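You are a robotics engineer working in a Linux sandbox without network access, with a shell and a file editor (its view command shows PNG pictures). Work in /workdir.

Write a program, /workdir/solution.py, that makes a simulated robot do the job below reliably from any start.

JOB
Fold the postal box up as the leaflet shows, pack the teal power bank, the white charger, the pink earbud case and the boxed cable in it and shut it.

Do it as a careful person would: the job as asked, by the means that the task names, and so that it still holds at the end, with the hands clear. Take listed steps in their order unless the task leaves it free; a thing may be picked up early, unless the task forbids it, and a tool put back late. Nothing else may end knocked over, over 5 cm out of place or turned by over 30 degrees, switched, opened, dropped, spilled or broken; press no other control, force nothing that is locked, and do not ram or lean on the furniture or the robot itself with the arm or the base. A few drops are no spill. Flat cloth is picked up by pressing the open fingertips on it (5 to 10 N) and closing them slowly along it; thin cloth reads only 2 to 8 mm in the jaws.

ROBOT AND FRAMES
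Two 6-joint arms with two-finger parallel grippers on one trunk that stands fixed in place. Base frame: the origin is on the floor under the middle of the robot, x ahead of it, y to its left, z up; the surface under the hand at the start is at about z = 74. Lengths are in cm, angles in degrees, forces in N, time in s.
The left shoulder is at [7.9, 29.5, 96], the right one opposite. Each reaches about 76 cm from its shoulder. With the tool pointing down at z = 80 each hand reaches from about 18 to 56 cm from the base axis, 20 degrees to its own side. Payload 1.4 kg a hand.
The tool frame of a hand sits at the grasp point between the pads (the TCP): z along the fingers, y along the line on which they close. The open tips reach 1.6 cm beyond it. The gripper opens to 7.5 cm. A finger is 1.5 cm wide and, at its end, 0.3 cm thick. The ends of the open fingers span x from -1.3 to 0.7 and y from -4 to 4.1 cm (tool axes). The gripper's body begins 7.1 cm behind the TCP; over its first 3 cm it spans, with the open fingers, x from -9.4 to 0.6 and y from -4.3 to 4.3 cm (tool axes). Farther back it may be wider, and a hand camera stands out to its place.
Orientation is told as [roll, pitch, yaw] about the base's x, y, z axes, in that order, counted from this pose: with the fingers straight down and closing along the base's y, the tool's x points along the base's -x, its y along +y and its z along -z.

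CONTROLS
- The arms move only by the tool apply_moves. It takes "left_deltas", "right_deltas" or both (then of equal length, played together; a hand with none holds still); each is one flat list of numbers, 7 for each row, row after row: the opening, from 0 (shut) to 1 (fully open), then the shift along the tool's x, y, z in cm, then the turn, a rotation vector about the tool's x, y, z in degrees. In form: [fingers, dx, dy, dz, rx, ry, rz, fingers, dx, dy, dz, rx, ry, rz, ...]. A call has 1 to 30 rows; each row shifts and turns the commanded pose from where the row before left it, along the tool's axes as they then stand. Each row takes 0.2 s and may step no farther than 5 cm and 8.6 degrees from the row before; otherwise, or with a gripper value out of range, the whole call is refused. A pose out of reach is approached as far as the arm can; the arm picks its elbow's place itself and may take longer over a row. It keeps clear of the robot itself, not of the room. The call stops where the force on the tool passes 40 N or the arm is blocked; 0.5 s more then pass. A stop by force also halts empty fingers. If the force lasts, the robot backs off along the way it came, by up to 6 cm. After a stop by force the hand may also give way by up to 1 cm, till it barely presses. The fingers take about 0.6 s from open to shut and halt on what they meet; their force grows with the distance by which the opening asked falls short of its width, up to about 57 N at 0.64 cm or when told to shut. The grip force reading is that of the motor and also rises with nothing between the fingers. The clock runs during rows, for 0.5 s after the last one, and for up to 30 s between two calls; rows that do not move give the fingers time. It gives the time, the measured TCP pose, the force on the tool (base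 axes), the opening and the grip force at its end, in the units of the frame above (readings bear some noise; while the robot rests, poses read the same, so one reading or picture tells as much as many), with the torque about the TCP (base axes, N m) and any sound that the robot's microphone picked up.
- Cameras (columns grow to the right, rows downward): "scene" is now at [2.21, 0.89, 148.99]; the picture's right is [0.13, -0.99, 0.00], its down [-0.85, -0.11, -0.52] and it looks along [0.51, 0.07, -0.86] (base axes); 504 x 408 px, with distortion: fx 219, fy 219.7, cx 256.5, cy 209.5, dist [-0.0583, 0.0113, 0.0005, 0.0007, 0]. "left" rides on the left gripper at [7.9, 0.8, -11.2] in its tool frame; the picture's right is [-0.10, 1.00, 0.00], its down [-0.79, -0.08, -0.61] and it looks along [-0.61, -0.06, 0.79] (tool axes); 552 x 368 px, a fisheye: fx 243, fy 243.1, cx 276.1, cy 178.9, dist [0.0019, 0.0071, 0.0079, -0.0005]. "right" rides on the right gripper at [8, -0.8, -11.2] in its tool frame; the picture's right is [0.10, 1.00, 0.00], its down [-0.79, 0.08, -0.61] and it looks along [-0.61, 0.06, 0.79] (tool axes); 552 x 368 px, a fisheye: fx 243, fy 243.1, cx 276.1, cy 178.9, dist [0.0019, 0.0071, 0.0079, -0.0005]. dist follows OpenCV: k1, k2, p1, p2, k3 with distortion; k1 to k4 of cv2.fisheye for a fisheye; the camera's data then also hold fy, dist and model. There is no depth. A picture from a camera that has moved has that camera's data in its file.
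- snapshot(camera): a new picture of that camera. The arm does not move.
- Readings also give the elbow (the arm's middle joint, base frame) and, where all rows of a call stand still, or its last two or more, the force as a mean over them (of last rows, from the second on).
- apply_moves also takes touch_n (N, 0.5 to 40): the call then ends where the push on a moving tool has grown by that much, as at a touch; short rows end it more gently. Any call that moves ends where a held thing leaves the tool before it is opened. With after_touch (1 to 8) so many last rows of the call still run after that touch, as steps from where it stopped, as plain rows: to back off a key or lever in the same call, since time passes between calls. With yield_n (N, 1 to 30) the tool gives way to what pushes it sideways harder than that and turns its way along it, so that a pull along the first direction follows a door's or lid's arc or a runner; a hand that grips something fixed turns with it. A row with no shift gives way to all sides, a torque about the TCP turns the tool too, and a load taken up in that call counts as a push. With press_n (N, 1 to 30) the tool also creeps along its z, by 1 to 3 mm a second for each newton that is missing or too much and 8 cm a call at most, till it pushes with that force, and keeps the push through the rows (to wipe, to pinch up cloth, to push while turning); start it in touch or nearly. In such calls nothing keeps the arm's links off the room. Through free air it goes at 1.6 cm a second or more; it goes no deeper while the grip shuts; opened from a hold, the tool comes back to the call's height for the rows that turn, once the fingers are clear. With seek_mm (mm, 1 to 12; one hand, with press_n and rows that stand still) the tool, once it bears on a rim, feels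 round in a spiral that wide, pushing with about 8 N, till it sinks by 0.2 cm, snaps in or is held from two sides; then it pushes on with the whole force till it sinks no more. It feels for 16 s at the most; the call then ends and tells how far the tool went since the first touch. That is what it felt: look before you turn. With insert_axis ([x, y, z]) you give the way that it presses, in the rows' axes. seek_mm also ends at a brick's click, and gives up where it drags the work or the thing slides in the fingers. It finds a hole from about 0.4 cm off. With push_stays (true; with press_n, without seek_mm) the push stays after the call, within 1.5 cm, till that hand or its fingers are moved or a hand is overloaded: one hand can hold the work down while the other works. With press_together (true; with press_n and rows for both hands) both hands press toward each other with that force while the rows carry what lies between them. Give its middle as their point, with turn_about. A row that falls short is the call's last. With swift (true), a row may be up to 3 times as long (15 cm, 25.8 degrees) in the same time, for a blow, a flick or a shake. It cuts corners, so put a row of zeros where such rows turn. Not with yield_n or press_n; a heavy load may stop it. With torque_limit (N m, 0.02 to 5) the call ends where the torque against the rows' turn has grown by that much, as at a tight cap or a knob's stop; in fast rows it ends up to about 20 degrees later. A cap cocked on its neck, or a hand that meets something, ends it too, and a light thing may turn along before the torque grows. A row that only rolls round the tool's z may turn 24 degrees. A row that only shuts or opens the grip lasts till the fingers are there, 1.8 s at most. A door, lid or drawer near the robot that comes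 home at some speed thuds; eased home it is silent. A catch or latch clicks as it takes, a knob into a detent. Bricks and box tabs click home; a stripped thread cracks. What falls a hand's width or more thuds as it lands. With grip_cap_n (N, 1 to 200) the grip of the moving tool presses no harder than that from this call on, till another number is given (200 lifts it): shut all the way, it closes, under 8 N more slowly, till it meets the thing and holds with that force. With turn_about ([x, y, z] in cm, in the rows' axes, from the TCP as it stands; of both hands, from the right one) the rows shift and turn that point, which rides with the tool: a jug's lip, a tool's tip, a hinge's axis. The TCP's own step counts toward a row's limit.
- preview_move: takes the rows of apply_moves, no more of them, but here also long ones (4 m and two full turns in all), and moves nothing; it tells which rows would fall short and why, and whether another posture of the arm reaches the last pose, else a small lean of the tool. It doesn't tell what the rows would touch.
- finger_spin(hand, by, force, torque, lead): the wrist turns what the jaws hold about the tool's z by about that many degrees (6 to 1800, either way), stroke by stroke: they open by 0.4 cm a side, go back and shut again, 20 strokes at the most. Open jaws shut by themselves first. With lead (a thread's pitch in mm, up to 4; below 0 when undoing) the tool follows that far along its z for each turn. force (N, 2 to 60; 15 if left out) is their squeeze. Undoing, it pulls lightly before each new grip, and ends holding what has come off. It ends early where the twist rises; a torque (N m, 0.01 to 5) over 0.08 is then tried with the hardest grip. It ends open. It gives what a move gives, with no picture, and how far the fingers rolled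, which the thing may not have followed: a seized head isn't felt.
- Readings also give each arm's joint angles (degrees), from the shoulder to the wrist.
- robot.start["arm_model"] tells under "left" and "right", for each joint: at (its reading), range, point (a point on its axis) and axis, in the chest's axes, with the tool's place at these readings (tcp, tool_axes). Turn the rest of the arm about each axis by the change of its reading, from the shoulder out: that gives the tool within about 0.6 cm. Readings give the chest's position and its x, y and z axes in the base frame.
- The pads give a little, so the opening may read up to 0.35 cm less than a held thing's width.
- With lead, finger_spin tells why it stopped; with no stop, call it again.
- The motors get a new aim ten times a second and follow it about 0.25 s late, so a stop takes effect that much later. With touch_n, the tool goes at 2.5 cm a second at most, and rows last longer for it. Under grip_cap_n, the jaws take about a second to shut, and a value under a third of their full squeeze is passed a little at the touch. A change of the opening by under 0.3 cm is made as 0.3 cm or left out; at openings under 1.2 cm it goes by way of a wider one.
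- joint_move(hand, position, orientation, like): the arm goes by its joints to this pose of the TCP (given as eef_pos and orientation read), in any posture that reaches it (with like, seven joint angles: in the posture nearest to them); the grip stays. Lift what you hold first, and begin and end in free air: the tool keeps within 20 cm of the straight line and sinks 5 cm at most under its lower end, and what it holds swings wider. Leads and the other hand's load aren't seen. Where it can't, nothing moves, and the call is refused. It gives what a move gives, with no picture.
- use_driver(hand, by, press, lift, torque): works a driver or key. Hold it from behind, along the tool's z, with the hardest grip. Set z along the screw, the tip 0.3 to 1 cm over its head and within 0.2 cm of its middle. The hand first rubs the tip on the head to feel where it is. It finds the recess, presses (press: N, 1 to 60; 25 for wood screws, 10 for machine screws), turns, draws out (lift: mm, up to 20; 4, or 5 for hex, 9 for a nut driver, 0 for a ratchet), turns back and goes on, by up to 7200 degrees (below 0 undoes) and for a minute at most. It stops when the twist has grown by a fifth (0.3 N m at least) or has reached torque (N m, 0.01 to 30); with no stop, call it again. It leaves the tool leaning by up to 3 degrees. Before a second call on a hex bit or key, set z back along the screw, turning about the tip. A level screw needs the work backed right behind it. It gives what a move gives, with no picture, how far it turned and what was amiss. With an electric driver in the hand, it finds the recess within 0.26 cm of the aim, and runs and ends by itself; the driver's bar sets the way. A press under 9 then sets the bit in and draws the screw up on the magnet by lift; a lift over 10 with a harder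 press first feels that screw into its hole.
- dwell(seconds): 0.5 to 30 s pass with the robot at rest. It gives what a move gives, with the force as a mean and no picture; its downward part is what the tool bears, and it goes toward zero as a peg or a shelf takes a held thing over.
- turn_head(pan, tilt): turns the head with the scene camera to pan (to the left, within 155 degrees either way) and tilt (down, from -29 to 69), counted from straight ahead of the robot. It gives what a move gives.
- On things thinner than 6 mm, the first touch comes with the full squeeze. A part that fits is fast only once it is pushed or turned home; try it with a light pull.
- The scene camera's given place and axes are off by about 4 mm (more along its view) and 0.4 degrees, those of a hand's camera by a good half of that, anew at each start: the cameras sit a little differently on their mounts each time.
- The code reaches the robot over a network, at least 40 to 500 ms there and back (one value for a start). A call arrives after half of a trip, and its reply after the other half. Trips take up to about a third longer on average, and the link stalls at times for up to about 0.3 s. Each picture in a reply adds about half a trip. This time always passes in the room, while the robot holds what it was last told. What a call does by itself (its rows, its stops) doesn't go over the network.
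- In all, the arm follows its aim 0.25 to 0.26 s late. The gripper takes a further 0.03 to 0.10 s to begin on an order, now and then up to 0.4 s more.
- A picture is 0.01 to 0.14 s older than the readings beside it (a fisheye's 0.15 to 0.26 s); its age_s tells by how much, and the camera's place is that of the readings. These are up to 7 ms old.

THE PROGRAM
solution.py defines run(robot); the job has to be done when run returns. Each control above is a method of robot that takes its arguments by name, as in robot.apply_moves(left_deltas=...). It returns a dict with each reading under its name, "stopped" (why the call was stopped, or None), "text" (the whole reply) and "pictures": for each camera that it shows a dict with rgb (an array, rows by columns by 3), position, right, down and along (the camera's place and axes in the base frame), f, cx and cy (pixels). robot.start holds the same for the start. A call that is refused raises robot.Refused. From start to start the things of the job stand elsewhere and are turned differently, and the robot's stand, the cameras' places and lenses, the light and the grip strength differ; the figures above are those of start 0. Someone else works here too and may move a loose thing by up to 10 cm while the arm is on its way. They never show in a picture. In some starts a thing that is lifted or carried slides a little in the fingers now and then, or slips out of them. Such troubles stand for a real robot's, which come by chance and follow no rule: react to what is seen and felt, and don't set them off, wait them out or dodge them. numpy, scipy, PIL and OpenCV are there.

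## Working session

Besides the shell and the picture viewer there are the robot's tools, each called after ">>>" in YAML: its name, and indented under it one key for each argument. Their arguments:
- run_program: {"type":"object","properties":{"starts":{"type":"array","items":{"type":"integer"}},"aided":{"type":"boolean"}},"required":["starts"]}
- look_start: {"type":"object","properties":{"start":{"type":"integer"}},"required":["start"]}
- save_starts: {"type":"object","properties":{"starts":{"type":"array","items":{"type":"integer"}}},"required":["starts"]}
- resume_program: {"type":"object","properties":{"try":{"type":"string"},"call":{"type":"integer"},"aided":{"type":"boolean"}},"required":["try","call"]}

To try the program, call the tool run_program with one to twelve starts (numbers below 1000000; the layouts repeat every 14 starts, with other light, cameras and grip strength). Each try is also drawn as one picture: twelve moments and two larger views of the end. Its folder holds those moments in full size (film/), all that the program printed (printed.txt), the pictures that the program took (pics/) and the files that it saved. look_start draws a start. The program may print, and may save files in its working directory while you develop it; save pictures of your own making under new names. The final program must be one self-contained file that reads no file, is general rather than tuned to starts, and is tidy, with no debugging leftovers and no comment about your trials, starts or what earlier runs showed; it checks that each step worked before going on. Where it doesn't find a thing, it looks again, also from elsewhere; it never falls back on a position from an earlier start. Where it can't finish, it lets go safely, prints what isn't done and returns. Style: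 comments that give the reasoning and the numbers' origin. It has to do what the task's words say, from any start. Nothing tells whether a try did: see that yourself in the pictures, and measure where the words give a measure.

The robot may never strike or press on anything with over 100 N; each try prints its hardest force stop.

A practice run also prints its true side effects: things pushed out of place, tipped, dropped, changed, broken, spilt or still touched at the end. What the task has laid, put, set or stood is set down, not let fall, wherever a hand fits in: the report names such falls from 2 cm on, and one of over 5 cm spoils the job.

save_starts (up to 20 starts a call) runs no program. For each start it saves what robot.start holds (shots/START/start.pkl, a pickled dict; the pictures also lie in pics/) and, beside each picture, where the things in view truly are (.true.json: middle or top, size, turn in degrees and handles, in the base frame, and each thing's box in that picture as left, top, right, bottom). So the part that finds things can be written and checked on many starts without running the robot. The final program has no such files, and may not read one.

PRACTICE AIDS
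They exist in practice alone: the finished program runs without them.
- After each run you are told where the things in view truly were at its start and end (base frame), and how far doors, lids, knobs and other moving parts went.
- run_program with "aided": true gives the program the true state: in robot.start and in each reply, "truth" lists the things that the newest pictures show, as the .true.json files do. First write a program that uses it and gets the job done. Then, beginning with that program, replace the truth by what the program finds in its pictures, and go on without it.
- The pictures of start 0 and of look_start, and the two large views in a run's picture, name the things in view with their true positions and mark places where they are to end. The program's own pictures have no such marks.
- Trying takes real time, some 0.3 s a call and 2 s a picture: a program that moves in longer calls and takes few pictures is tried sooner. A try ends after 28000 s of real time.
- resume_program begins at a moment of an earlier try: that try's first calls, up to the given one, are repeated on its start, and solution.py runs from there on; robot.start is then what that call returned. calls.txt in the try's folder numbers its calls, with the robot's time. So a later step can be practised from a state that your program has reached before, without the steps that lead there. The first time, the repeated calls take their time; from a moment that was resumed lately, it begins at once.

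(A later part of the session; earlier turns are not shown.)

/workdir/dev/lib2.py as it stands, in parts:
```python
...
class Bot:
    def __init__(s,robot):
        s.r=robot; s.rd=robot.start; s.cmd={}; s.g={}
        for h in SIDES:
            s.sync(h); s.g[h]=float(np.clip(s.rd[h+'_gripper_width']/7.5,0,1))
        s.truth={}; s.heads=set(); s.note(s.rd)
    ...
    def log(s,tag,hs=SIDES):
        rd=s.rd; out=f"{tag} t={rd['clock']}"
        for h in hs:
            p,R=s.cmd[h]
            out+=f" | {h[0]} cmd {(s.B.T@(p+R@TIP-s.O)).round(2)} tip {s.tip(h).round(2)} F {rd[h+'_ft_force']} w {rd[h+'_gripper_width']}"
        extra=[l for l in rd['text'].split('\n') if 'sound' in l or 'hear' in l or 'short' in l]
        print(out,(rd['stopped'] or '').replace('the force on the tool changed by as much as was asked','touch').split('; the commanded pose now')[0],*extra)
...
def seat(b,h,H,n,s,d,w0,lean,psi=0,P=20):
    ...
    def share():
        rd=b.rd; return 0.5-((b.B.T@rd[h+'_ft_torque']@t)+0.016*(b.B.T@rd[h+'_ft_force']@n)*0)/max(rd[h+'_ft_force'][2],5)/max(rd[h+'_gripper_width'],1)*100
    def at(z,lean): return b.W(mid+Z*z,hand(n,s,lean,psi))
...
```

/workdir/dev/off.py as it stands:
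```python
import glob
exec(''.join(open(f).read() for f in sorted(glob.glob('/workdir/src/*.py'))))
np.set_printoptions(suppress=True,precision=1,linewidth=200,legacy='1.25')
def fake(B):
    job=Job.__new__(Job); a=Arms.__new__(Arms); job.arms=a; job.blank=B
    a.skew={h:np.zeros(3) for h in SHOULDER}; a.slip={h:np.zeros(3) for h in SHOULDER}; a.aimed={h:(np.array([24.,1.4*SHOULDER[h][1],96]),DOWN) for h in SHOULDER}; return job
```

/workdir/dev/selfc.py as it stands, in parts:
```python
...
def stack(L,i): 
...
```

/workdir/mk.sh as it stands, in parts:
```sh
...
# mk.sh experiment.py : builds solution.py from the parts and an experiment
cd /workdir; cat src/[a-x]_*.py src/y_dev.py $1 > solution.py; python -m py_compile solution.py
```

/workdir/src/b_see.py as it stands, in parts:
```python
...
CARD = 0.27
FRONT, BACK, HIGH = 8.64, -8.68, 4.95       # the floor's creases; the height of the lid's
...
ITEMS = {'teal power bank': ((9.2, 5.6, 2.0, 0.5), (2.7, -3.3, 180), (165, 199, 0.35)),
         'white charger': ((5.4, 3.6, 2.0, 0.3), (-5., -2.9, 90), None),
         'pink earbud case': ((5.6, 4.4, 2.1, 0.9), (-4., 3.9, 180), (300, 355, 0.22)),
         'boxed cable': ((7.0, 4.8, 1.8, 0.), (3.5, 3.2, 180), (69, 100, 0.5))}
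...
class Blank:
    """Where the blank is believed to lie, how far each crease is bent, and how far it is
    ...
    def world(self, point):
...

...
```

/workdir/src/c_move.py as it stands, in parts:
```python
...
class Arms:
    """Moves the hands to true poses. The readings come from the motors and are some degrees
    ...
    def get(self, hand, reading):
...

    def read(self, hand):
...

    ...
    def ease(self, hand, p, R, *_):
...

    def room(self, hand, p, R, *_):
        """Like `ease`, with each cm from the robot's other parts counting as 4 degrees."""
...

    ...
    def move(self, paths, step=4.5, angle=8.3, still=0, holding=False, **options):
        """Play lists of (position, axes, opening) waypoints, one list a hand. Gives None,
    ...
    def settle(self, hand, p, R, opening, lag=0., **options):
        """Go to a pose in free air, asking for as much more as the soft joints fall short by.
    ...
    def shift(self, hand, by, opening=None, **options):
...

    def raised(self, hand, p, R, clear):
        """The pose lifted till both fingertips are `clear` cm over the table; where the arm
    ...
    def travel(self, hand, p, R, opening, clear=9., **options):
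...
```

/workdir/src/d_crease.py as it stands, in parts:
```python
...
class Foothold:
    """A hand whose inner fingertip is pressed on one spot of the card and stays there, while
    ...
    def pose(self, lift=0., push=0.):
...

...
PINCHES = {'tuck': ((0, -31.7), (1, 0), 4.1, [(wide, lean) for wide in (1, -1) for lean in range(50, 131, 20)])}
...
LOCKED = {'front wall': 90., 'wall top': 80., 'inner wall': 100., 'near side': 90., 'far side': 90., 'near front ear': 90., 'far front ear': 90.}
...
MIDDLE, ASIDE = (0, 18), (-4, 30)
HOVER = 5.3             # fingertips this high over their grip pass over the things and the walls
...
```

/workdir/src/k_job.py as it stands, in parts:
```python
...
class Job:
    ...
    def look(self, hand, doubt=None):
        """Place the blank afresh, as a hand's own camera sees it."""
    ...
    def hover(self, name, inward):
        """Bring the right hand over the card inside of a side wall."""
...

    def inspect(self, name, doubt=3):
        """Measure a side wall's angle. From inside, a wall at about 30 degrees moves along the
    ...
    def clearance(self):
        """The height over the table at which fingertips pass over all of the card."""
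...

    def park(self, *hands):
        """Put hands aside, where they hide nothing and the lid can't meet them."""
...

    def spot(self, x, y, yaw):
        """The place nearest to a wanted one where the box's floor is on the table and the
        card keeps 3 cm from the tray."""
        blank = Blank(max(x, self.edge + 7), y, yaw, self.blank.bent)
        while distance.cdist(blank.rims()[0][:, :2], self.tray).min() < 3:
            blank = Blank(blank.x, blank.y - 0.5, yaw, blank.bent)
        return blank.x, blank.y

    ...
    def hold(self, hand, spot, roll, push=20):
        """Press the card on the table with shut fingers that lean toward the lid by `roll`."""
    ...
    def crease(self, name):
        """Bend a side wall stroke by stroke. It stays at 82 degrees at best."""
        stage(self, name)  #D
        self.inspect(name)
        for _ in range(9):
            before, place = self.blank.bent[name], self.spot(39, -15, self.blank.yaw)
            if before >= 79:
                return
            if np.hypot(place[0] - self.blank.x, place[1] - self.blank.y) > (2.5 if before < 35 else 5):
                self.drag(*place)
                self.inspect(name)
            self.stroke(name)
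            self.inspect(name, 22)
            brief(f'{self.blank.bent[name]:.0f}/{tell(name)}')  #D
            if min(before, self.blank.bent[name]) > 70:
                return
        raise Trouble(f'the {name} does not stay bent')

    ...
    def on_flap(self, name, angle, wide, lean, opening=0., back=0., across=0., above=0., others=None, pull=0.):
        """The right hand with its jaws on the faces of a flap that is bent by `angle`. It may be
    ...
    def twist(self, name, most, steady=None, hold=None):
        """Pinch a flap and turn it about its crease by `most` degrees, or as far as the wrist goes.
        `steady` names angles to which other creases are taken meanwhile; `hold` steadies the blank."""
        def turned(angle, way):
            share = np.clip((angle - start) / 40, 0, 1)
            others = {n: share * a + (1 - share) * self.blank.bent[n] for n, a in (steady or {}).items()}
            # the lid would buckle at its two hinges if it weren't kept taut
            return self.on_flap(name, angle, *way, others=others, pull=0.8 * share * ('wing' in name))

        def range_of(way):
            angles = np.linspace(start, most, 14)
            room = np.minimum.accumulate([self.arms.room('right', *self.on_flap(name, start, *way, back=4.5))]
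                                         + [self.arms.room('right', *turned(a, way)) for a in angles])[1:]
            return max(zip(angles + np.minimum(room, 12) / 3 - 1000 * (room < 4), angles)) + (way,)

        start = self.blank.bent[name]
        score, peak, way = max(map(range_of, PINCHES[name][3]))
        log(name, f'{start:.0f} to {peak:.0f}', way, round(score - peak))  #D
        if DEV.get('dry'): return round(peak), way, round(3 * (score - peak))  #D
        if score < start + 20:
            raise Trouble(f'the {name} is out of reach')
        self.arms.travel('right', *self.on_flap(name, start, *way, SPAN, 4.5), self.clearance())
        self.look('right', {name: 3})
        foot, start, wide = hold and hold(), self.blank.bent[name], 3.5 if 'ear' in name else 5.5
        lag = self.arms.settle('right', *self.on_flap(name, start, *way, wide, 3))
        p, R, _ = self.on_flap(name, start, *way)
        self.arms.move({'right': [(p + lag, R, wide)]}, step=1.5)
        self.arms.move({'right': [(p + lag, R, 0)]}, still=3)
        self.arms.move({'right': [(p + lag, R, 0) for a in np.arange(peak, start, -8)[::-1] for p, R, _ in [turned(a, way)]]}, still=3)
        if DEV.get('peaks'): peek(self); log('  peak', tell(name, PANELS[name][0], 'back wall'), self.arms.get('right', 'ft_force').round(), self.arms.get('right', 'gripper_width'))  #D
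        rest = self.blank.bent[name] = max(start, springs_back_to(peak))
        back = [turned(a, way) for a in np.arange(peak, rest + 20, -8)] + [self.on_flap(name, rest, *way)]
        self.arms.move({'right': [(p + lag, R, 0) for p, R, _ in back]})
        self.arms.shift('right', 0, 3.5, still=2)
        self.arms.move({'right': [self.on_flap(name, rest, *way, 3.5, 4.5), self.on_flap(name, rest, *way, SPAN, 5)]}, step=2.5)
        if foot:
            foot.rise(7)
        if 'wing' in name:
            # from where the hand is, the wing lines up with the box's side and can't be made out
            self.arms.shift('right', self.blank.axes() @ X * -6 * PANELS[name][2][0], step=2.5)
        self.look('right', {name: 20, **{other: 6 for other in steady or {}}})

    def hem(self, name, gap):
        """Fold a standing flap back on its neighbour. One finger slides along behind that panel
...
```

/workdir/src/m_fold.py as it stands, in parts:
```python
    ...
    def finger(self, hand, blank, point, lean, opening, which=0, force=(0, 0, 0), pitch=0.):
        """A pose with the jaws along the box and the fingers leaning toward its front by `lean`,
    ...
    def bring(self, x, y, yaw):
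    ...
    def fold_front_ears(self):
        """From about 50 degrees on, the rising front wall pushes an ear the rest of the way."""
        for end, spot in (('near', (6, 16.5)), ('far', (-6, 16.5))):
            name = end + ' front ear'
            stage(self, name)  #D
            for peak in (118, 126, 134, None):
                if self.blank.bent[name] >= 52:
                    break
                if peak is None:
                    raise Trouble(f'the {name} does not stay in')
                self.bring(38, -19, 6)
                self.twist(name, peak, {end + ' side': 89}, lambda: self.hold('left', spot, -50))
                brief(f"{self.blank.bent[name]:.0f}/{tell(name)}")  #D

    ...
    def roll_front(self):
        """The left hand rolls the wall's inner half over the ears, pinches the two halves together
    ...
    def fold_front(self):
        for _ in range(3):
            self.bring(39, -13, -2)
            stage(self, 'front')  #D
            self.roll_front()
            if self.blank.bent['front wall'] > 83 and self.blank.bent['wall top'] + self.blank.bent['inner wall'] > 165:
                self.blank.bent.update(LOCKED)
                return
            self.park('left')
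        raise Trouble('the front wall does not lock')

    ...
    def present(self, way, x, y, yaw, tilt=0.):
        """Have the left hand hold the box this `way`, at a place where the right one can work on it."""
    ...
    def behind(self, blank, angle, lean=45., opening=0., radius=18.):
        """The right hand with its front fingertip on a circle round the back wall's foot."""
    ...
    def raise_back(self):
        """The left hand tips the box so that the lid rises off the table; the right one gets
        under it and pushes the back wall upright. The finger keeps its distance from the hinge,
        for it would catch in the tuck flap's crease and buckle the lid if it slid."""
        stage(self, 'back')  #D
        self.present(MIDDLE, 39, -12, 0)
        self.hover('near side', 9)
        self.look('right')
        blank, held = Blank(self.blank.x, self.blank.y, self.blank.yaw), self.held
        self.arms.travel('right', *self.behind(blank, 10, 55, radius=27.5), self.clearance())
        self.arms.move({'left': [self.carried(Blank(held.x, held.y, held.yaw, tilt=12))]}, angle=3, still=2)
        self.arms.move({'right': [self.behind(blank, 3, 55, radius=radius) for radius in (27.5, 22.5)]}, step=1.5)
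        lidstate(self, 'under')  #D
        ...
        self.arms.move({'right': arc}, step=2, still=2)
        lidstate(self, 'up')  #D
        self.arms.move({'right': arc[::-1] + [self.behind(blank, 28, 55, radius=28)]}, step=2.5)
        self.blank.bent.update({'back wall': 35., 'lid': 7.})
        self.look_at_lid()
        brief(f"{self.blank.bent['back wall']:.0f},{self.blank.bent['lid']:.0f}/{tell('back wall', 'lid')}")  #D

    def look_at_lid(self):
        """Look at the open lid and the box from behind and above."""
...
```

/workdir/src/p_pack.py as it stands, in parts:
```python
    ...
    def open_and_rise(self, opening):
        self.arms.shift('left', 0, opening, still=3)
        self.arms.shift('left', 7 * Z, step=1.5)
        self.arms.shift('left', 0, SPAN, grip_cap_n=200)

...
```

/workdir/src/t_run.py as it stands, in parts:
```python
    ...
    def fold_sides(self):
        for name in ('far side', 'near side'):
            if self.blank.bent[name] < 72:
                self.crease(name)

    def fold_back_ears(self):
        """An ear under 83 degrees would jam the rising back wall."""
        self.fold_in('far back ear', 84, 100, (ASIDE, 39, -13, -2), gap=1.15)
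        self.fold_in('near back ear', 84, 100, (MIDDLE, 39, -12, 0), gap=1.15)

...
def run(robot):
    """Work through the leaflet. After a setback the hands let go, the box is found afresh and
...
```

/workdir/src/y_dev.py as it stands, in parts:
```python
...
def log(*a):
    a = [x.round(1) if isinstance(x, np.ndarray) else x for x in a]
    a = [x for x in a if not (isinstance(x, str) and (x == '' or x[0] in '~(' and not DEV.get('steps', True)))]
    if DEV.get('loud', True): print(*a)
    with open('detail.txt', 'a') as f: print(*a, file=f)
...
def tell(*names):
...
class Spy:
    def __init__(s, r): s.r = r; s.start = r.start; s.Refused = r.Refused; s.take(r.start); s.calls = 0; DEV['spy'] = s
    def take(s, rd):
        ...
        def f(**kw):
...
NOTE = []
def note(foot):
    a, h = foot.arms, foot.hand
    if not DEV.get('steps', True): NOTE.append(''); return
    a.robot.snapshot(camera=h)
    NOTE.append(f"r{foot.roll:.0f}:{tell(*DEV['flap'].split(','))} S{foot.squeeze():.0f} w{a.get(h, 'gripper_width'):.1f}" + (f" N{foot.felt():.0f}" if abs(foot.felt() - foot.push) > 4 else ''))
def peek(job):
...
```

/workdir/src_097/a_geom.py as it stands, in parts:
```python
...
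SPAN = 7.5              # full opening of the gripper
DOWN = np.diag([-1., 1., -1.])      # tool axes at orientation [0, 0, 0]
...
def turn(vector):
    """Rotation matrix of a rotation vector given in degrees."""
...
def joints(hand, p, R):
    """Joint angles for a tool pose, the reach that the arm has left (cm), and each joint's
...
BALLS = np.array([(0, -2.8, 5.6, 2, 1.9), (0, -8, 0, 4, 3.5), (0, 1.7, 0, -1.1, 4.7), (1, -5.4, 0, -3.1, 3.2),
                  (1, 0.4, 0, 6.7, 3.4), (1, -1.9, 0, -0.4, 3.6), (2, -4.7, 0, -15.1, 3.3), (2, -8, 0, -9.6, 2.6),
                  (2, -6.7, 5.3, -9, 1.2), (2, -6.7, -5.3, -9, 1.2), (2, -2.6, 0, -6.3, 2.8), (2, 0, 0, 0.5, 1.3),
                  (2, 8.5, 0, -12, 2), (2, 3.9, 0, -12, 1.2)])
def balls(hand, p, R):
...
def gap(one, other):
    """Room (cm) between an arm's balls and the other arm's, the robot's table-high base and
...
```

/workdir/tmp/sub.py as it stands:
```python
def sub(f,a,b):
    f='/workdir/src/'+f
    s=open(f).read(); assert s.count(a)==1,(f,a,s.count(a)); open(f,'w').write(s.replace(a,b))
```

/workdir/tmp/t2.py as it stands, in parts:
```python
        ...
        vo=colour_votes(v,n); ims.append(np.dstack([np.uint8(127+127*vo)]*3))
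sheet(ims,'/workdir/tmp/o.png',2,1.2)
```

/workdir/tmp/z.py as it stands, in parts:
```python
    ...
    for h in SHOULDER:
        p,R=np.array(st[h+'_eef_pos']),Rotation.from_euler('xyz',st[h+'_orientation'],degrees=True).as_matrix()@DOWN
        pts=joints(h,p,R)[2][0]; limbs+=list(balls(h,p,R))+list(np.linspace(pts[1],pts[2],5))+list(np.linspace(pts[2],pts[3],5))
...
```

```bash
cd /workdir; python - <<'E'
exec(open('tmp/sub.py').read())
sub('y_dev.py',"s.take(r.start); s.calls = 0;","s.calls = 0; s.take(r.start);")
E
cat > tmp/t4.py <<'E'
exec(open('/workdir/dev/off.py').read())
DEV.update(dry=True,loud=False)
log=lambda *a:None
def B(x,y,yaw):
    b=Blank(x,y,yaw); b.bent.update({'near side':77,'far side':77}); return b
job=fake(B(38,-19,6)); a=job.arms
for way in PINCHES['near front ear'][3]:
    out=[]
    for ang,back in ((0,4.5),(0,0),(60,0),(118,0)):
        p,R,_=job.on_flap('near front ear',ang,*way,back=back,others={'near side':77 if ang==0 else 89})
        b=balls('right',p,R); o=balls('left',*a.aimed['left'])
        x,y,z=b.T; base=np.hypot(np.maximum(x-16.8,0),np.maximum(z-86.6,0))-1-BALLS[:,4]; post=np.hypot(np.hypot(x-3.8,abs(y)-30),np.maximum(z-96,0))-8.3-BALLS[:,4]
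        out.append(f'e{ease("right",p,R):.0f} b{base.min():.1f} p{post.min():.1f}')
    print(way,*out,sep=' | ')
for x in (38,39,40,41,42,43,44):
  for y,yaw in ((-19,6),(-19,0),(-19,-6),(-22,6),(-16,6),(-19,12)):
    job=fake(B(x,y,yaw))
    print(x,y,yaw,[job.twist(e+' front ear',118,{e+' side':89}) for e in ('near','far')])
E
python tmp/t4.py; grep -n "front ear" runs/09[0-5]*/detail.txt | grep " to " | head
```

```text
(1, -20) | e32 b3.2 p10.7 | e32 b0.1 p11.4 | e44 b1.3 p11.5 | e44 b0.3 p15.9
(1, -10) | e41 b2.7 p13.0 | e40 b-0.2 p14.2 | e56 b3.2 p13.4 | e50 b2.5 p17.1
(1, 0) | e51 b1.8 p13.9 | e49 b-0.3 p14.8 | e49 b5.5 p15.6 | e54 b5.1 p17.9
(1, 10) | e45 b0.5 p15.4 | e55 b-0.2 p15.8 | e35 b7.9 p18.1 | e45 b7.7 p19.0
(-1, 0) | e-12 b2.3 p11.5 | e-11 b1.1 p11.1 | e-58 b3.8 p15.6 | e0 b4.1 p14.9
(-1, 10) | e-21 b2.9 p13.5 | e-18 b0.7 p13.7 | e-58 b5.5 p17.6 | e-6 b6.3 p16.0
(-1, 20) | e-29 b3.2 p15.5 | e-25 b0.6 p15.1 | e-59 b7.3 p19.8 | e-12 b8.5 p17.2
38 -19 6 [(118, (1, 10), -3001), (45, (1, -20), 4)]
38 -19 0 [(118, (1, 10), 7), (45, (1, -20), 7)]
38 -19 -6 [(118, (1, 10), 12), (54, (1, -20), 4)]
38 -22 6 [(118, (1, 10), -3001), (36, (1, -20), 9)]
38 -16 6 [(118, (1, 10), -3001), (118, (-1, 0), -3003)]
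38 -19 12 [(118, (1, -20), -3004), (36, (1, -20), 6)]
39 -19 6 [(118, (1, 10), -2997), (118, (-1, 0), -3002)]
39 -19 0 [(118, (1, 10), 11), (118, (-1, 0), -3003)]
39 -19 -6 [(118, (1, 10), 12), (118, (-1, 0), -3003)]
39 -22 6 [(118, (1, 10), -2997), (36, (1, -20), 5)]
39 -16 6 [(118, (1, 10), -2997), (118, (-1, 0), -3008)]
39 -19 12 [(118, (1, -20), -3001), (118, (-1, 10), -3008)]
40 -19 6 [(118, (1, -10), 7), (118, (-1, 0), -3006)]
40 -19 0 [(118, (1, 10), 12), (118, (-1, 0), -3007)]
40 -19 -6 [(118, (1, 10), 12), (118, (-1, 0), -3008)]
40 -22 6 [(118, (1, -10), 7), (118, (-1, 0), -3001)]
40 -16 6 [(118, (1, -10), 7), (118, (-1, 0), -3012)]
40 -19 12 [(118, (1, -20), -2997), (118, (-1, 0), -3004)]
41 -19 6 [(118, (1, -10), 11), (118, (-1, 0), -3011)]
41 -19 0 [(118, (1, 10), 12), (118, (-1, 0), -3012)]
41 -19 -6 [(118, (1, 10), 12), (118, (-1, 0), -3013)]
41 -22 6 [(118, (1, -10), 11), (118, (-1, 0), -3005)]
41 -16 6 [(118, (1, -10), 11), (118, (-1, 0), -3017)]
41 -19 12 [(118, (1, -20), 7), (118, (-1, 0), -3009)]
42 -19 6 [(118, (1, 10), 12), (118, (-1, 0), -3015)]
42 -19 0 [(118, (1, 10), 12), (118, (-1, 0), -3017)]
42 -19 -6 [(118, (1, 10), 12), (118, (-1, 0), -3017)]
42 -22 6 [(118, (1, 10), 12), (118, (-1, 0), -3010)]
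42 -16 6 [(118, (1, 10), 12), (118, (-1, 0), -3021)]
42 -19 12 [(118, (1, -20), 10), (118, (-1, 0), -3013)]
43 -19 6 [(118, (1, 10), 12), (118, (-1, 0), -3020)]
43 -19 0 [(118, (1, 10), 12), (118, (-1, 0), -3021)]
43 -19 -6 [(118, (1, 10), 12), (118, (-1, 0), -3022)]
43 -22 6 [(118, (1, 10), 12), (118, (-1, 0), -3015)]
43 -16 6 [(118, (1, 10), 12), (118, (-1, 0), -3026)]
43 -19 12 [(118, (1, 0), 12), (118, (-1, 0), -3018)]
44 -19 6 [(118, (1, 10), 12), (118, (-1, 0), -3024)]
44 -19 0 [(118, (1, 10), 12), (118, (-1, 0), -3026)]
44 -19 -6 [(118, (1, 10), 12), (118, (-1, 0), -3027)]
44 -22 6 [(118, (1, 10), 12), (118, (-1, 0), -3019)]
44 -16 6 [(118, (1, 10), 12), (118, (-1, 0), -3030)]
44 -19 12 [(118, (1, 10), 12), (118, (-1, 0), -3022)]
```

```bash
cd /workdir; grep -H "front ear.* to " runs/0[5-9]*/detail.txt runs/0[5-9]*/printed.txt 2>/dev/null | sed 's/runs.//' | awk 'NR%3==0' | tail -12; f=$(grep -l "far front ear.* to " runs/0[5-9]*/detail.txt | tail -1); d=$(dirname $f); grep -n -A3 "front ear'" $d/solution.py | head -40;  grep -n "ear'\] = " -A2 $d/solution.py; grep -n "def range_of" -A9 $d/solution.py
```

```text
084_start9/detail.txt:near front ear -0 to 153 [1, 10] 5
085_start9/detail.txt:far front ear -1 to 118 [-1, 0] 3
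135:            ('front ear', _end + ' side', (11.6, 8.31), (0, 1),
136-             [(9.6, 8.3), (13.85, 8.3), (13.85, 12.1), (12.8, 14.2), (9.6, 14.2)]),
137-            ('back ear', _end + ' side', (11.6, -8.31), (0, -1),
138-             [(9.6, -8.4), (13.85, -8.4), (13.85, -12.0), (12.8, -14.0), (9.6, -14.0)]),
--
1346:    log(tag, tell('front wall', 'wall top', 'inner wall'), '|', tell('near side', 'far side'), '|', tell('near front ear', 'far front ear'), t[1:].round(1), a.get('left', 'ft_force').round(), f"w{a.get('left', 'gripper_width'):.1f} g{a.get('left', 'grip_force'):.0f}", *([TRUTH['postal box']['centre'][:2], TRUTH['postal box']['tilt']] if DEV.get('box') != (str(TRUTH['postal box']['centre'][:2]), TRUTH['postal box']['tilt']) else []))
1347-    DEV['box'] = str(TRUTH['postal box']['centre'][:2]), TRUTH['postal box']['tilt']
1348-
1349-def lidstate(job, tag=''):
--
1363:STATES = [{'calls': 343, 'edge': 27.25, 'tray': [[32.79999923706055, 17.799999237060547], [37.0, 31.200000762939453], [67.30000305175781, 21.200000762939453], [61.20000076293945, 8.899999618530273], [33.20000076293945, 19.200000762939453], [40.099998474121094, 30.200000762939453], [66.9000015258789, 19.799999237060547], [58.0, 9.899999618530273], [33.70000076293945, 20.600000381469727], [43.29999923706055, 29.200000762939453], [66.5, 18.399999618530273], [54.900001525878906, 10.899999618530273], [34.099998474121094, 22.0], [46.5, 28.200000762939453], [66.0, 17.0], [51.70000076293945, 11.899999618530273], [34.5, 23.299999237060547], [49.599998474121094, 27.200000762939453], [65.5999984741211, 15.600000381469727], [48.599998474121094, 12.899999618530273], [35.0, 24.700000762939453], [52.79999923706055, 26.200000762939453], [65.19999694824219, 14.300000190734863], [45.400001525878906, 13.899999618530273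], [35.400001525878906, 26.100000381469727], [55.900001525878906, 25.200000762939453], [64.69999694824219, 12.899999618530273], [42.29999923706055, 14.899999618530273], [35.79999923706055, 27.5], [59.099998474121094, 24.299999237060547], [64.30000305175781, 11.5], [39.099998474121094, 15.800000190734863], [36.29999923706055, 28.899999618530273], [62.20000076293945, 23.299999237060547], [63.900001525878906, 10.100000381469727], [36.0, 16.799999237060547], [36.70000076293945, 30.200000762939453], [65.4000015258789, 22.299999237060547], [63.400001525878906, 8.699999809265137], [32.79999923706055, 17.799999237060547]], 'bent': {'floor': 0, 'front wall': 0, 'wall top': 0, 'inner wall': 0, 'back wall': 0, 'lid': 0, 'tuck': 0, 'near side': 78, 'near front ear': 0, 'near back ear': 0, 'near wing': 0, 'far side': 77, 'far front ear': -1, 'far back ear': -1, 'far wing': 0}, 'skew': {'left': [-0.12, 0.96, -4.5], 'right': [-0.36, 2.03, 0.22]}, 'slip': {'left': [-0.07, 0.33, -0.25], 'right': [0.1, -0.27, 0.16]}, 'mount': {'left': [[0.16, 0.07, -0.29]], 'right': [[-0.08, 0.36, -0.21]]}}]
1364-CALL = 343
1365-def run(robot):
1366-    DEV.update(loud=True, steps=False, maxstops=4, maxcalls=CALL + 200)
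791:        TWISTS[f'{_end} {_which} ear'] = ((_s * 12.05, _v * 12.6), (-_s, 0), [(1, (-20, -10, 0, 10), 153), (-1, (0, 10, 20), 148)])
792-    TWISTS[_end + ' wing'] = ((_s * 11.5, -26.2), (0, 1), [(1, (0, 10, 20, 30, 40), 151), (-1, (30, 40), 118)])
793-
963:        def range_of(wide, lean, peak):
964-            angles = np.linspace(start, peak, 14)
965-            room = np.minimum.accumulate([self.arms.ease('right', *grip(start, wide, lean, back=4))]
966-                                         + [self.arms.ease('right', *grip(a, wide, lean)) for a in angles])[1:]
967-            return max(zip(angles + np.minimum(room, 15) / 3 - 1000 * (room < 5), angles)) + (wide, lean)
968-
969-        score, peak, *way = max(range_of(wide, lean, min(peak, most)) for wide, leans, peak in grips for lean in leans)
970-        log(name, f'{start:.0f} to {peak:.0f}', way, round(score - peak))  #D
971-        if DEV.get('dry'): return round(peak), way, round(score - peak)  #D
972-        if score < start + 20:
```

```bash
cd /workdir; grep -A8 "== far front" runs/085_start9/detail.txt | cut -c1-160; sed -n '/def fold_front_ears/,/def at_front/p' src_097/m_fold.py; cat > tmp/t5.py <<'E'
exec(open('/workdir/dev/off.py').read())
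def B(x,y,yaw):
    b=Blank(x,y,yaw); b.bent.update({'near side':77,'far side':77}); return b
for place in ((38,-19,6),(36,-19,6),(38,-19,20),(38,-19,-15),(41,-19,25),(41,-25,30)):
  job=fake(B(*place)); a=job.arms; print(place)
  for way in [(1,-20),(1,0),(-1,0),(-1,10),(-1,20)]:
    out=[]
    for ang,back in ((0,4.5),(0,0),(30,0),(60,0),(90,0),(118,0)):
        p,R,_=job.on_flap('far front ear',ang,*way,back=back,others={'far side':77 if ang==0 else 89})
        q,sp,_=joints('right',p,R); m=np.r_[q-[-148,-88,14,-88,2,-118],[173,118,175,88,178,118]-q]
        out.append(f'{a.room("right",p,R):.0f}(j{np.argmin(m)%6+1 if sp>0 else "R"})')
    print('  ',way,*out)
E
python tmp/t5.py
```

```text
== far front ear call 374
far front ear -1 to 118 [-1, 0] 3
  peak 118,89 [0. 3. 1.]
== bring call 399
== front call 415
under 1,0,0 | 69,78 | 62,62 [7.7 1.2] [-0.  3.  0.] w0.0 g46 [38.3, -15.2] 11
held 4,10,9 | 90,78 | 61,62 [7.6 1.2] [ 1.  4. -0.] w0.0 g47 [39.1, -14.3] 0
up -0,34,-0 | 89,78 | 62,62 [1.3 9. ] [-0.  1.  1.] w4.0 g0 [39.5, -13.9] 0
(0, 9.2) -0,34,-0 | 90,78 | 62,62 [-0.   8.9] [-0.  1.  0.] w4.0 g0
    def fold_front_ears(self):
        for end in ('near', 'far'):
            name = end + ' front ear'
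            stage(self, name)  #D
            for tries in range(4):
                self.inspect(end + ' side', spread=0.1, inward=9)
                brief(tell(name, end + ' side'))  #D
                if self.blank.bent[name] >= 55:
                    break
                if tries == 3:
                    raise Trouble(f'the {name} does not stay in')
                spot = (6 if end == 'near' else -6, 16.5)
                self.twist(name, 118 + 8 * tries, {end + ' side': 89}, lambda: self.hold('left', spot, -50))

    def at_front(self, ahead, z, lean, opening, press=0, which=-1):
(38, -19, 6)
   (1, -20) 6(j4) 17(j4) 21(j6) -11(j6) -42(j6) -54(j6)
   (1, 0) -13(jR) -6(jR) 30(j6) -2(j6) -37(j6) -53(j6)
   (-1, 0) -4(j4) 10(j4) 34(j4) 34(j4) 34(j4) 34(j4)
   (-1, 10) -7(jR) -3(j4) 34(j6) 44(j4) 48(j4) 51(j4)
   (-1, 20) -17(jR) -6(jR) 29(j6) 45(j4) 39(j4) 51(j3)
(36, -19, 6)
   (1, -20) 14(j4) 23(j4) 22(j6) -10(j6) -41(j6) -56(j6)
   (1, 0) -5(jR) 2(j4) 31(j6) -0(j6) -35(j6) -54(j6)
   (-1, 0) 5(j4) 9(j6) 36(j6) 38(j4) 38(j4) 38(j4)
   (-1, 10) -9(j4) 5(j6) 32(j6) 45(j4) 40(j4) 50(j4)
   (-1, 20) -9(jR) -8(j4) 28(j6) 37(j4) 31(j3) 43(j3)
(38, -19, 20)
   (1, -20) 6(j4) 17(j4) 10(j6) -22(j6) -52(j6) -44(j6)
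   (1, 0) -2(jR) 5(j4) 19(j6) -13(j6) -49(j6) -40(j6)
   (-1, 0) 2(j4) 13(j4) 37(j4) 37(j4) 37(j4) 37(j4)
   (-1, 10) -8(j4) 7(j4) 41(j4) 39(j4) 41(j4) 52(j4)
   (-1, 20) -5(jR) -1(j4) 40(j6) 30(j4) 33(j3) 51(j3)
(38, -19, -15)
   (1, -20) 13(j4) 22(j4) 35(j4) 5(j6) -26(j6) -54(j6)
   (1, 0) -23(jR) -16(jR) 29(j4) 14(j6) -19(j6) -52(j6)
   (-1, 0) -4(j4) -4(j6) 22(j6) 32(j4) 32(j4) 32(j4)
   (-1, 10) -13(jR) -4(jR) 18(j6) 39(j4) 46(j4) 50(j4)
   (-1, 20) -28(jR) -17(jR) 14(j6) 43(j4) 52(j4) 52(j4)
(41, -19, 25)
   (1, -20) -2(jR) 6(j4) 4(j6) -28(j6) -58(j6) -39(j6)
   (1, 0) -9(jR) -0(jR) 13(j6) -20(j6) -57(j6) -33(j6)
   (-1, 0) -2(jR) 5(j4) 33(j4) 33(j4) 33(j4) 33(j4)
   (-1, 10) -6(jR) -1(j4) 39(j4) 46(j4) 50(j4) 49(j4)
   (-1, 20) -11(jR) -1(jR) 45(j4) 37(j4) 43(j4) 64(j4)
(41, -25, 30)
   (1, -20) 4(j4) 15(j4) -8(j6) -39(j6) -56(j6) -27(j6)
   (1, 0) 7(j4) 17(j4) 2(j6) -33(j6) -54(j6) -20(j6)
   (-1, 0) 6(j4) 17(j4) 39(j4) 39(j4) 39(j4) 39(j4)
   (-1, 10) 6(j4) 17(j4) 48(j4) 42(j4) 50(j4) 52(j4)
   (-1, 20) 5(j4) 15(j4) 42(j4) 33(j3) 42(j3) 64(j4)
```

```bash
cd /workdir; python - <<'E'
exec(open('tmp/sub.py').read())
sub('k_job.py',"""        def turned(angle, way):
            share = np.clip((angle - start) / 40, 0, 1)
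            others = {n: share * a + (1 - share) * self.blank.bent[n] for n, a in (steady or {}).items()}
            # the lid would buckle at its two hinges if it weren't kept taut
            return self.on_flap(name, angle, *way, others=others, pull=0.8 * share * ('wing' in name))
""","""        def turned(angle, way, opening=0., back=0.):
            # a leaning side wall is drawn upright as the jaws close, which is easier on the wrist
            share = 1 if 'ear' in name else np.clip((angle - start) / 40, 0, 1)
            others = {n: share * a + (1 - share) * self.blank.bent[n] for n, a in (steady or {}).items()}
            # the lid would buckle at its two hinges if it weren't kept taut
            return self.on_flap(name, angle, *way, opening, back, others=others, pull=0.8 * share * ('wing' in name))
""")
sub('k_job.py',"""[self.arms.room('right', *self.on_flap(name, start, *way, back=4.5))]""","""[self.arms.room('right', *turned(start, way, back=4))]""")
sub('k_job.py',"""        self.arms.travel('right', *self.on_flap(name, start, *way, SPAN, 4.5), self.clearance())
        self.look('right', {name: 3})
        foot, start, wide = hold and hold(), self.blank.bent[name], 3.5 if 'ear' in name else 5.5
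        lag = self.arms.settle('right', *self.on_flap(name, start, *way, wide, 3))
        p, R, _ = self.on_flap(name, start, *way)
""","""        self.arms.travel('right', *turned(start, way, SPAN, 4), self.clearance())
        self.look('right', {name: 3})
        foot, start, wide = hold and hold(), self.blank.bent[name], 4.5 if 'ear' in name else 5.5
        lag = self.arms.settle('right', *turned(start, way, wide, 3))
        p, R, _ = turned(start, way)
""")
E
cat > tmp/t4.py <<'E'
exec(open('/workdir/dev/off.py').read())
DEV.update(dry=True,loud=False)
log=lambda *a:None
def B(x,y,yaw):
    b=Blank(x,y,yaw); b.bent.update({'near side':77,'far side':77}); return b
for y,yaw in ((-19,-6),(-19,0),(-19,6),(-22,0),(-22,6),(-22,12),(-25,6),(-25,12)):
  out=[]
  for x in (37,38,39,40,41,42):
    job=fake(B(x,y,yaw)); r=[job.twist(e+' front ear',126,{e+' side':89}) for e in ('near','far')]
    out.append(' '.join(f'{p}:{max(s,-1)}' for p,w,s in r))
  print(y,yaw,*out,sep=' | ')
E
python tmp/t4.py
```

```text
-19 | -6 | 126:12 58:10 | 126:12 58:9 | 126:12 58:8 | 126:12 48:12 | 126:12 48:12 | 126:12 48:12
-19 | 0 | 126:12 58:6 | 126:12 58:5 | 126:12 58:4 | 126:12 126:4 | 126:12 126:5 | 126:12 126:5
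-19 | 6 | 126:6 126:7 | 126:10 126:8 | 126:12 126:8 | 126:12 126:9 | 126:12 126:9 | 126:12 126:10
-22 | 0 | 126:12 126:6 | 126:12 126:7 | 126:12 126:7 | 126:12 126:8 | 126:12 126:8 | 126:12 126:8
-22 | 6 | 126:6 126:11 | 126:10 126:11 | 126:12 126:12 | 126:12 126:12 | 126:12 126:12 | 126:12 126:12
-22 | 12 | 48:5 126:12 | 126:6 126:12 | 126:9 126:12 | 126:12 126:12 | 126:12 126:12 | 126:12 126:12
-25 | 6 | 126:6 126:12 | 126:10 126:12 | 126:12 126:12 | 126:12 126:12 | 126:12 126:12 | 126:12 126:12
-25 | 12 | 48:5 126:12 | 126:6 126:12 | 126:9 126:12 | 126:12 126:12 | 126:12 126:12 | 126:12 126:12
```

```bash
cd /workdir; cat > tmp/t6.py <<'E'
exec(open('/workdir/dev/off.py').read())
DEV.update(dry=True,loud=False)
log=lambda *a:None
for place in ((40,-21,6),(41,-22,6),(42,-22,6)):
  b=Blank(*place); b.bent.update({'near side':77,'far side':77})
  for end,spot in (('near',(6,16.5)),('near',(3,16.5)),('far',(-6,16.5)),('far',(-4,16.5)),('far',(-2,16.5))):
    job=fake(b); f=Foothold(job.arms,'left',b,spot,Y,1,0.,-50); r=[job.arms.room('left',*job.arms.raised('left',*f.pose()[:2],7)),job.arms.room('left',*f.pose(0,20))]
    job.arms.aimed['left']=f.pose()[:2]
    print(place,end,spot,np.round(r),job.twist(end+' front ear',126,{end+' side':89}), b.world([*spot,0])[0].round(1))
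def held(way,x,y,yaw,tilt=0,**bent):
    b=Blank(x,y,yaw,None,tilt); b.bent.update(LOCKED); b.bent.update({k.replace('_',' '):v for k,v in bent.items()}); job=fake(b)
    p,R,_=job.finger('left',b,[way[0],FRONT-.35,2],0,0,pitch=way[1]); r=job.arms.room('left',p,R); job.arms.aimed['left']=(p,R); return job,round(r)
for x in (37.5,39,40,41,42):
    out=[]
    for name,pres in (('far back ear',(ASIDE,x,-13,-2)),('near back ear',(MIDDLE,x,-12,0))):
        job,r=held(*pres); out+=[name[:6],r,job.twist(name,100)]; job.blank.bent[name]=53; out+=[job.hem(name,1.15)]
    for name,pk,pres in (('far wing',178,(MIDDLE,x,-5,-46,19)),('near wing',178,(MIDDLE,x,-5,-46,19)),('tuck',100,(MIDDLE,x,-8,0))):
        job,r=held(*pres,back_wall=35,lid=7); out+=['|',name[:6],r,job.twist(name,pk,{'back wall':48,'lid':4} if 'wing' in name else None)]
    print(x,*out)
E
python tmp/t6.py
```

```text
(40, -21, 6) near (6, 16.5) [47. 52.] (126, (1, 0), 12) 44.2
(40, -21, 6) near (3, 16.5) [48. 45.] (126, (1, 0), 12) 41.3
(40, -21, 6) far (-6, 16.5) [22.  9.] (126, (-1, 0), 6) 32.3
(40, -21, 6) far (-4, 16.5) [28. 17.] (126, (-1, 0), 5) 34.3
(40, -21, 6) far (-2, 16.5) [35. 25.] (39, (1, -20), 8) 36.3
(41, -22, 6) near (6, 16.5) [48. 52.] (126, (1, 0), 12) 45.2
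(41, -22, 6) near (3, 16.5) [49. 49.] (126, (1, 0), 12) 42.3
(41, -22, 6) far (-6, 16.5) [25. 13.] (126, (-1, 0), 6) 33.3
(41, -22, 6) far (-4, 16.5) [31. 21.] (126, (-1, 0), 5) 35.3
(41, -22, 6) far (-2, 16.5) [38. 29.] (39, (1, -10), 8) 37.3
(42, -22, 6) near (6, 16.5) [47. 52.] (126, (1, 0), 12) 46.2
(42, -22, 6) near (3, 16.5) [48. 53.] (126, (1, 0), 12) 43.3
(42, -22, 6) far (-6, 16.5) [28. 17.] (126, (-1, 0), 6) 34.3
(42, -22, 6) far (-4, 16.5) [35. 25.] (126, (-1, 0), 5) 36.3
(42, -22, 6) far (-2, 16.5) [42. 33.] (39, (1, -10), 8) 38.3
37.5 far ba -1 (100, (-1, 20), 12) ((1, 0), 14) near b 22 (100, (1, 10), 7) ((1, 10), 13) | far wi 51 (178, (1, 10), 12) | near w 51 (178, (1, 10), 12) | tuck 22 (100, (1, 70), 12)
39 far ba 5 (100, (-1, 20), 12) ((1, 0), 15) near b 28 (100, (1, 10), 7) ((1, 10), 13) | far wi 47 (178, (1, 10), 12) | near w 47 (178, (1, 10), 12) | tuck 28 (100, (1, 70), 12)
40 far ba 9 (100, (-1, 20), 12) ((1, 0), 15) near b 32 (100, (1, -10), 8) ((1, 10), 13) | far wi 45 (178, (1, 10), 12) | near w 45 (178, (1, 10), 12) | tuck 32 (100, (1, 70), 12)
41 far ba 13 (100, (-1, 20), 12) ((1, 0), 15) near b 36 (100, (1, -10), 8) ((1, 10), 13) | far wi 42 (178, (1, 10), 11) | near w 42 (178, (1, 10), 12) | tuck 36 (100, (1, 70), 12)
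42 far ba 17 (100, (-1, 20), 12) ((1, 0), 16) near b 40 (100, (1, -10), 9) ((1, 10), 13) | far wi 39 (178, (1, 10), 10) | near w 39 (178, (1, 10), 12) | tuck 40 (100, (1, 70), 12)
```

```bash
cd /workdir; python - <<'E'
exec(open('tmp/sub.py').read())
sub('m_fold.py',"(('near', (6, 16.5)), ('far', (-6, 16.5)))","(('near', (5, 16.5)), ('far', (-5, 16.5)))")
sub('m_fold.py',"self.bring(38, -19, 6)","self.bring(41.5, -22, 6)")
sub('m_fold.py',"""lambda: self.hold('left', spot, -50))
""","""lambda: self.hold('left', spot, -50))
                self.park('left')
""")
sub('k_job.py',"""        for _ in range(9):
            before, place = self.blank.bent[name], self.spot(39, -15, self.blank.yaw)
""","""        # the far side must be within reach; the near one needs the table under it
        x = max(39, self.edge + 14.5) if name == 'near side' else 39
        for _ in range(14):
            before, place = self.blank.bent[name], self.spot(x, -15, self.blank.yaw)
""")
sub('t_run.py',"('far side', 'near side')","('near side', 'far side')")
sub('t_run.py',"(ASIDE, 39, -13, -2)","(ASIDE, 41, -13, -2)")
sub('t_run.py',"(MIDDLE, 39, -12, 0), gap","(MIDDLE, 41, -12, 0), gap")
sub('m_fold.py',"self.present(MIDDLE, 39, -12, 0)","self.present(MIDDLE, 41, -12, 0)")
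sub('m_fold.py',"self.bring(39, -13, -2)","self.bring(40, -13, -2)")
sub('y_dev.py',"""    if not DEV.get('steps', True): NOTE.append(''); return
    a.robot.snapshot(camera=h)
    NOTE.append(f"r{foot.roll:.0f}:{tell(*DEV['flap'].split(','))} S""","""    if DEV.get('steps'): a.robot.snapshot(camera=h)
    NOTE.append(f"r{foot.roll:.0f}:{tell(*DEV['flap'].split(',')) if DEV.get('steps') else ''} S""")
sub('y_dev.py',"""    a = [x for x in a if not (isinstance(x, str) and (x == '' or x[0] in '~(' and not DEV.get('steps', True)))]
""","")
E
cat > dev/mock.py <<'E'
"""Runs the job against an ideal robot, with looks that give the nominal outcome; reports tight poses."""
import sys,inspect,os
exec(open('/workdir/dev/off.py').read()); os.chdir('/workdir/tmp')
DEV.update(loud=False,draw=False); EDGE=float(sys.argv[1]); TRAYY=float(sys.argv[2]) if len(sys.argv)>2 else 20
class Mock:
    class Refused(Exception): pass
    def __init__(s):
        s.pose={'left':(np.array([33.,21,95]),DOWN),'right':(np.array([32.,-8,95]),DOWN)}; s.w={'left':7.5,'right':7.5}; s.start=s.reply(); s.time=0; s.stop=.8
    def reply(s):
        d={'stopped':None,'text':'heard: click'}
        for h,(p,R) in s.pose.items():
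            d.update({h+'_eef_pos':p,h+'_orientation':Rotation.from_matrix(R@DOWN).as_euler('xyz',degrees=True),h+'_gripper_width':max(s.w[h],getattr(s,'stop',.8)*(h=='left')),h+'_grip_force':0,h+'_ft_force':Z*18,h+'_ft_torque':0*Z})
        return d
    def apply_moves(s,**k):
        n=len(k.get('left_deltas') or k['right_deltas'])//7; s.time+=.2*n+.8
        for i in range(n):
            for h in s.pose:
                if h+'_deltas' in k:
                    r=np.array(k[h+'_deltas'][7*i:7*i+7]); p,R=s.pose[h]; s.pose[h]=(p+R@r[1:4],R@turn(r[4:])); s.w[h]=r[0]*7.5
            for h,o in (('left','right'),('right','left')):
                if h+'_deltas' in k:
                    e,g=ease(h,*s.pose[h]),4*gap(balls(h,*s.pose[h]),balls(o,*s.pose[o]))
                    key=(STAGE[0],h,'<'.join(f'{f.function}' + f':{f.lineno}'*(j==0) for j,f in enumerate([f for f in inspect.stack(0)[3:8] if f.function not in ('move','travel','settle','shift','f')][:2])))
                    if min(e,g)<3: TIGHT[key]=min(TIGHT.get(key,(9,)),(round(min(e,g)),'ease' if e<g else 'gap'))
        return s.reply()
    def __getattr__(s,k): return lambda **kw:s.reply()
TIGHT={}; STAGE=['']
def stage(job,name):
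    if name!='bring': STAGE[0]=name
def lidstate(*a): pass
def finale(job): print('calls',job.robot.calls,'time',round(job.robot.r.time))
def look(self,hand,doubt=None):
    at=self.held or self.blank; self.blank=Blank(at.x,at.y,at.yaw,self.blank.bent,at.tilt)
    if (doubt or {}).get('tuck')==25: self.blank.bent.update(tuck=88,lid=90,**{'back wall':90})
def survey(self):
    self.park('left','right'); self.blank=Blank(max(44,EDGE+14),-13,5); self.edge=EDGE
    c=np.array([[33,TRAYY-7],[65,TRAYY-7],[65,TRAYY+7],[33,TRAYY+7]]); self.tray=np.linspace(c,np.roll(c,-1,axis=0),30,axis=1).reshape(-1,2); self.hover('far side',8)
def stroke(self,name): self.blank.bent[name]=79.
WHERE={n:[np.array([x,TRAYY,74.7]),90] for n,x in zip(ITEMS,(60,53,46,38))}
def find_item(view,name,near,support): return WHERE[name] if distance.cdist([WHERE[name][0][:2]],near).min()<13 else None
def itemnote(*a): pass
Job.look,Job.survey,Job.stroke=look,survey,stroke; Arms.view=lambda s,c:None; Job.has=lambda s,n:True
_st,_dn=Job.stow,Job.draw_nearer
def stow(s,n): _st(s,n); u,v,f=ITEMS[n][1]; WHERE[n]=[s.blank.world([u,v,CARD]),f+s.blank.yaw]
def dn(s,n,p): _dn(s,n,p); WHERE[n][0]=WHERE[n][0]-8*X
Job.stow,Job.draw_nearer=stow,dn
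OPTIONS=dict(loud=False,maxsetbacks=0)
try: run(Mock())
finally:
    for k,v in TIGHT.items(): print(*k,v)
E
python dev/mock.py 22; python dev/mock.py 32 10
```

```text
Traceback (most recent call last):
  File "/workdir/dev/mock.py", line 48, in <module>
    try: run(Mock())
             ~~~~^^
  File "/workdir/dev/mock.py", line 8, in __init__
    s.pose={'left':(np.array([33.,21,95]),DOWN),'right':(np.array([32.,-8,95]),DOWN)}; s.w={'left':7.5,'right':7.5}; s.start=s.reply(); s.time=0; s.stop=.8
                                                                                                                             ~~~~~~~^^
  File "/workdir/dev/mock.py", line 12, in reply
    d.update({h+'_eef_pos':p,h+'_orientation':Rotation.from_matrix(R@DOWN).as_euler('xyz',degrees=True),h+'_gripper_width':max(s.w[h],getattr(s,'stop',.8)*(h=='left')),h+'_grip_force':0,h+'_ft_force':Z*18,h+'_ft_torque':0*Z})
                                                                                                                                      ~~~~~~~~~~~~~~~~~~~~^^~~~~~~~~~~
TypeError: unsupported operand type(s) for *: 'function' and 'bool'
Traceback (most recent call last):
  File "/workdir/dev/mock.py", line 48, in <module>
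    try: run(Mock())
             ~~~~^^
  File "/workdir/dev/mock.py", line 8, in __init__
    s.pose={'left':(np.array([33.,21,95]),DOWN),'right':(np.array([32.,-8,95]),DOWN)}; s.w={'left':7.5,'right':7.5}; s.start=s.reply(); s.time=0; s.stop=.8
                                                                                                                             ~~~~~~~^^
  File "/workdir/dev/mock.py", line 12, in reply
    d.update({h+'_eef_pos':p,h+'_orientation':Rotation.from_matrix(R@DOWN).as_euler('xyz',degrees=True),h+'_gripper_width':max(s.w[h],getattr(s,'stop',.8)*(h=='left')),h+'_grip_force':0,h+'_ft_force':Z*18,h+'_ft_torque':0*Z})
                                                                                                                                      ~~~~~~~~~~~~~~~~~~~~^^~~~~~~~~~~
TypeError: unsupported operand type(s) for *: 'function' and 'bool'
```

```bash
cd /workdir; sed -i "s/getattr(s,'stop',.8)/.8/" dev/mock.py; python dev/mock.py 22 2>&1 | tail -25; python dev/mock.py 32 10 2>&1 | tail -25
```

```text
79/? 79/? p 65/? 65/? p clicks 8 90/?,?,? 53/? 88/? 53/? 88/? 35,7/?,? 103/? 103/? 53/? boxe in pink in whit in teal hook teal in ajar 0,88/?,?,? calls 266 time 547
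The box is folded, packed and shut.
near front ear left land:822<hold (-2, 'gap')
far front ear right twist:1200<fold_front_ears (-4, 'ease')
back right hover:1029<raise_back (-11, 'gap')
back right raise_back:1456<fold_back (-11, 'gap')
back right raise_back:1464<fold_back (-1, 'ease')
back right look_at_lid:1472<raise_back (3, 'ease')
far wing right twist:1187<fold_in (-1, 'ease')
79/? 79/? p 65/? 65/? p clicks 8 90/?,?,? 53/? 88/? 53/? 88/? 35,7/?,? 94/? 103/? 53/? boxe in pink in whit in teal hook teal in ajar 0,88/?,?,? calls 282 time 568
The box is folded, packed and shut.
near front ear left land:822<hold (-2, 'gap')
far front ear right twist:1200<fold_front_ears (-4, 'ease')
front left raise_front:1287<roll_front (-11, 'ease')
front left raise_front:1290<roll_front (0, 'ease')
front left roll_front:1348<fold_front (-8, 'ease')
front left seat_tabs:1299<roll_front (-7, 'ease')
front left seat_tabs:1300<roll_front (-6, 'ease')
front left seat_tabs:1302<roll_front (-5, 'ease')
front left seat_tabs:1304<roll_front (-4, 'ease')
front left seat_tabs:1305<roll_front (-8, 'ease')
back right hover:1029<raise_back (-11, 'gap')
back right raise_back:1456<fold_back (-11, 'gap')
back right raise_back:1464<fold_back (-1, 'ease')
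back right look_at_lid:1472<raise_back (3, 'ease')
far wing right twist:1187<fold_in (2, 'ease')
stock left open_and_rise:1684<stow (0, 'ease')
stock left open_and_rise:1685<stow (0, 'ease')
```

```bash
cd /workdir; python - <<'E'
exec(open('tmp/sub.py').read())
sub('k_job.py',"""        self.arms.shift('right', 0, 3.5, still=2)
        self.arms.move({'right': [self.on_flap(name, rest, *way, 3.5, 4.5), self.on_flap(name, rest, *way, SPAN, 5)]}, step=2.5)
""","""        self.arms.shift('right', 0, 4, still=2)
        away = [self.on_flap(name, rest, *way, opening, 4, others=steady if 'ear' in name else None) for opening in (4, SPAN)]
        self.arms.move({'right': away}, step=2.5)
""")
sub('m_fold.py',"""        self.hover('near side', 9)
        self.look('right')
        blank, held""","""        self.look_at_lid()
        blank, held""")
sub('m_fold.py',"[self.behind(blank, 28, 55, radius=28)]","[self.behind(blank, 25, 55, radius=26)]")
sub('p_pack.py',"self.arms.shift('left', 7 * Z, step=1.5)","self.arms.shift('left', HOVER * Z, step=1.5)")
sub('k_job.py',"card keeps 3 cm from the tray","card keeps 2 cm from the tray")
sub('k_job.py',"self.tray).min() < 3:","self.tray).min() < 2:")
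E
python dev/mock.py 32 10 2>&1 | grep -v "^front"; sed -n '1,/^OPTIONS/p' dev/mock.py > tmp/t7.py; cat >> tmp/t7.py <<'E'
DEV['loud']=True; log=lambda *a:None
import multiprocessing as mp
def one(pl):
    job=Job(Spy(Mock())); job.survey(); job.blank=Blank(*pl); job.blank.bent.update({'near side':77,'far side':77,'near front ear':64,'far front ear':64}); job.inspect('near side'); TIGHT.clear(); job.roll_front()
    return ' '.join(f"{min([v[0] for k,v in TIGHT.items() if k[1]==h]+[3]):3d}" for h in ('left','right'))
import os; print(os.cpu_count())
with mp.Pool(4) as P:
  for yaw in (-15,-8,0,8):
    for y in (-15,-18,-21):
        print(yaw,y,*P.map(one,[(x,y,yaw) for x in (35,37,39,41)]),sep=' | ')
E
time python tmp/t7.py 22
```

```text
79/? 79/? p 65/? 65/? p clicks 8 90/?,?,? 53/? 88/? 53/? 88/? 35,7/?,? 103/? 103/? 53/? boxe in pink in whit in teal hook teal in ajar 0,88/?,?,? calls 282 time 565
The box is folded, packed and shut.
near front ear left land:822<hold (-2, 'gap')
far wing right twist:1187<fold_in (0, 'ease')
2
-15 | -15 |   3  -9 |   3  -2 |   1   3 |  -7   3
-15 | -18 |   3  -9 |  -4  -2 | -11   3 | -17   3
-15 | -21 |  -9  -9 | -15  -2 | -22   3 | -28   3
-8 | -15 |   3  -9 |   3  -3 |   3   3 |  -2   3
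-8 | -18 |   3  -9 |   3  -3 |  -6   3 | -12   3
-8 | -21 |  -5  -9 | -11  -3 | -17   3 | -23   3
0 | -15 |   3  -9 |   3  -3 |   3   3 |   3   3
0 | -18 |   3  -9 |   3  -3 |  -1   3 |  -7   3
0 | -21 |   2  -9 |  -6  -3 | -12   3 | -18   3
8 | -15 |  -1  -9 |   3  -1 |   3   3 |   3   3
8 | -18 |  -1  -9 |   3  -1 |   3   3 |  -2   3
8 | -21 |  -1  -9 |  -1  -1 |  -7   3 | -13   3
real	0m7.793s
user	0m15.032s
sys	0m0.216s
```

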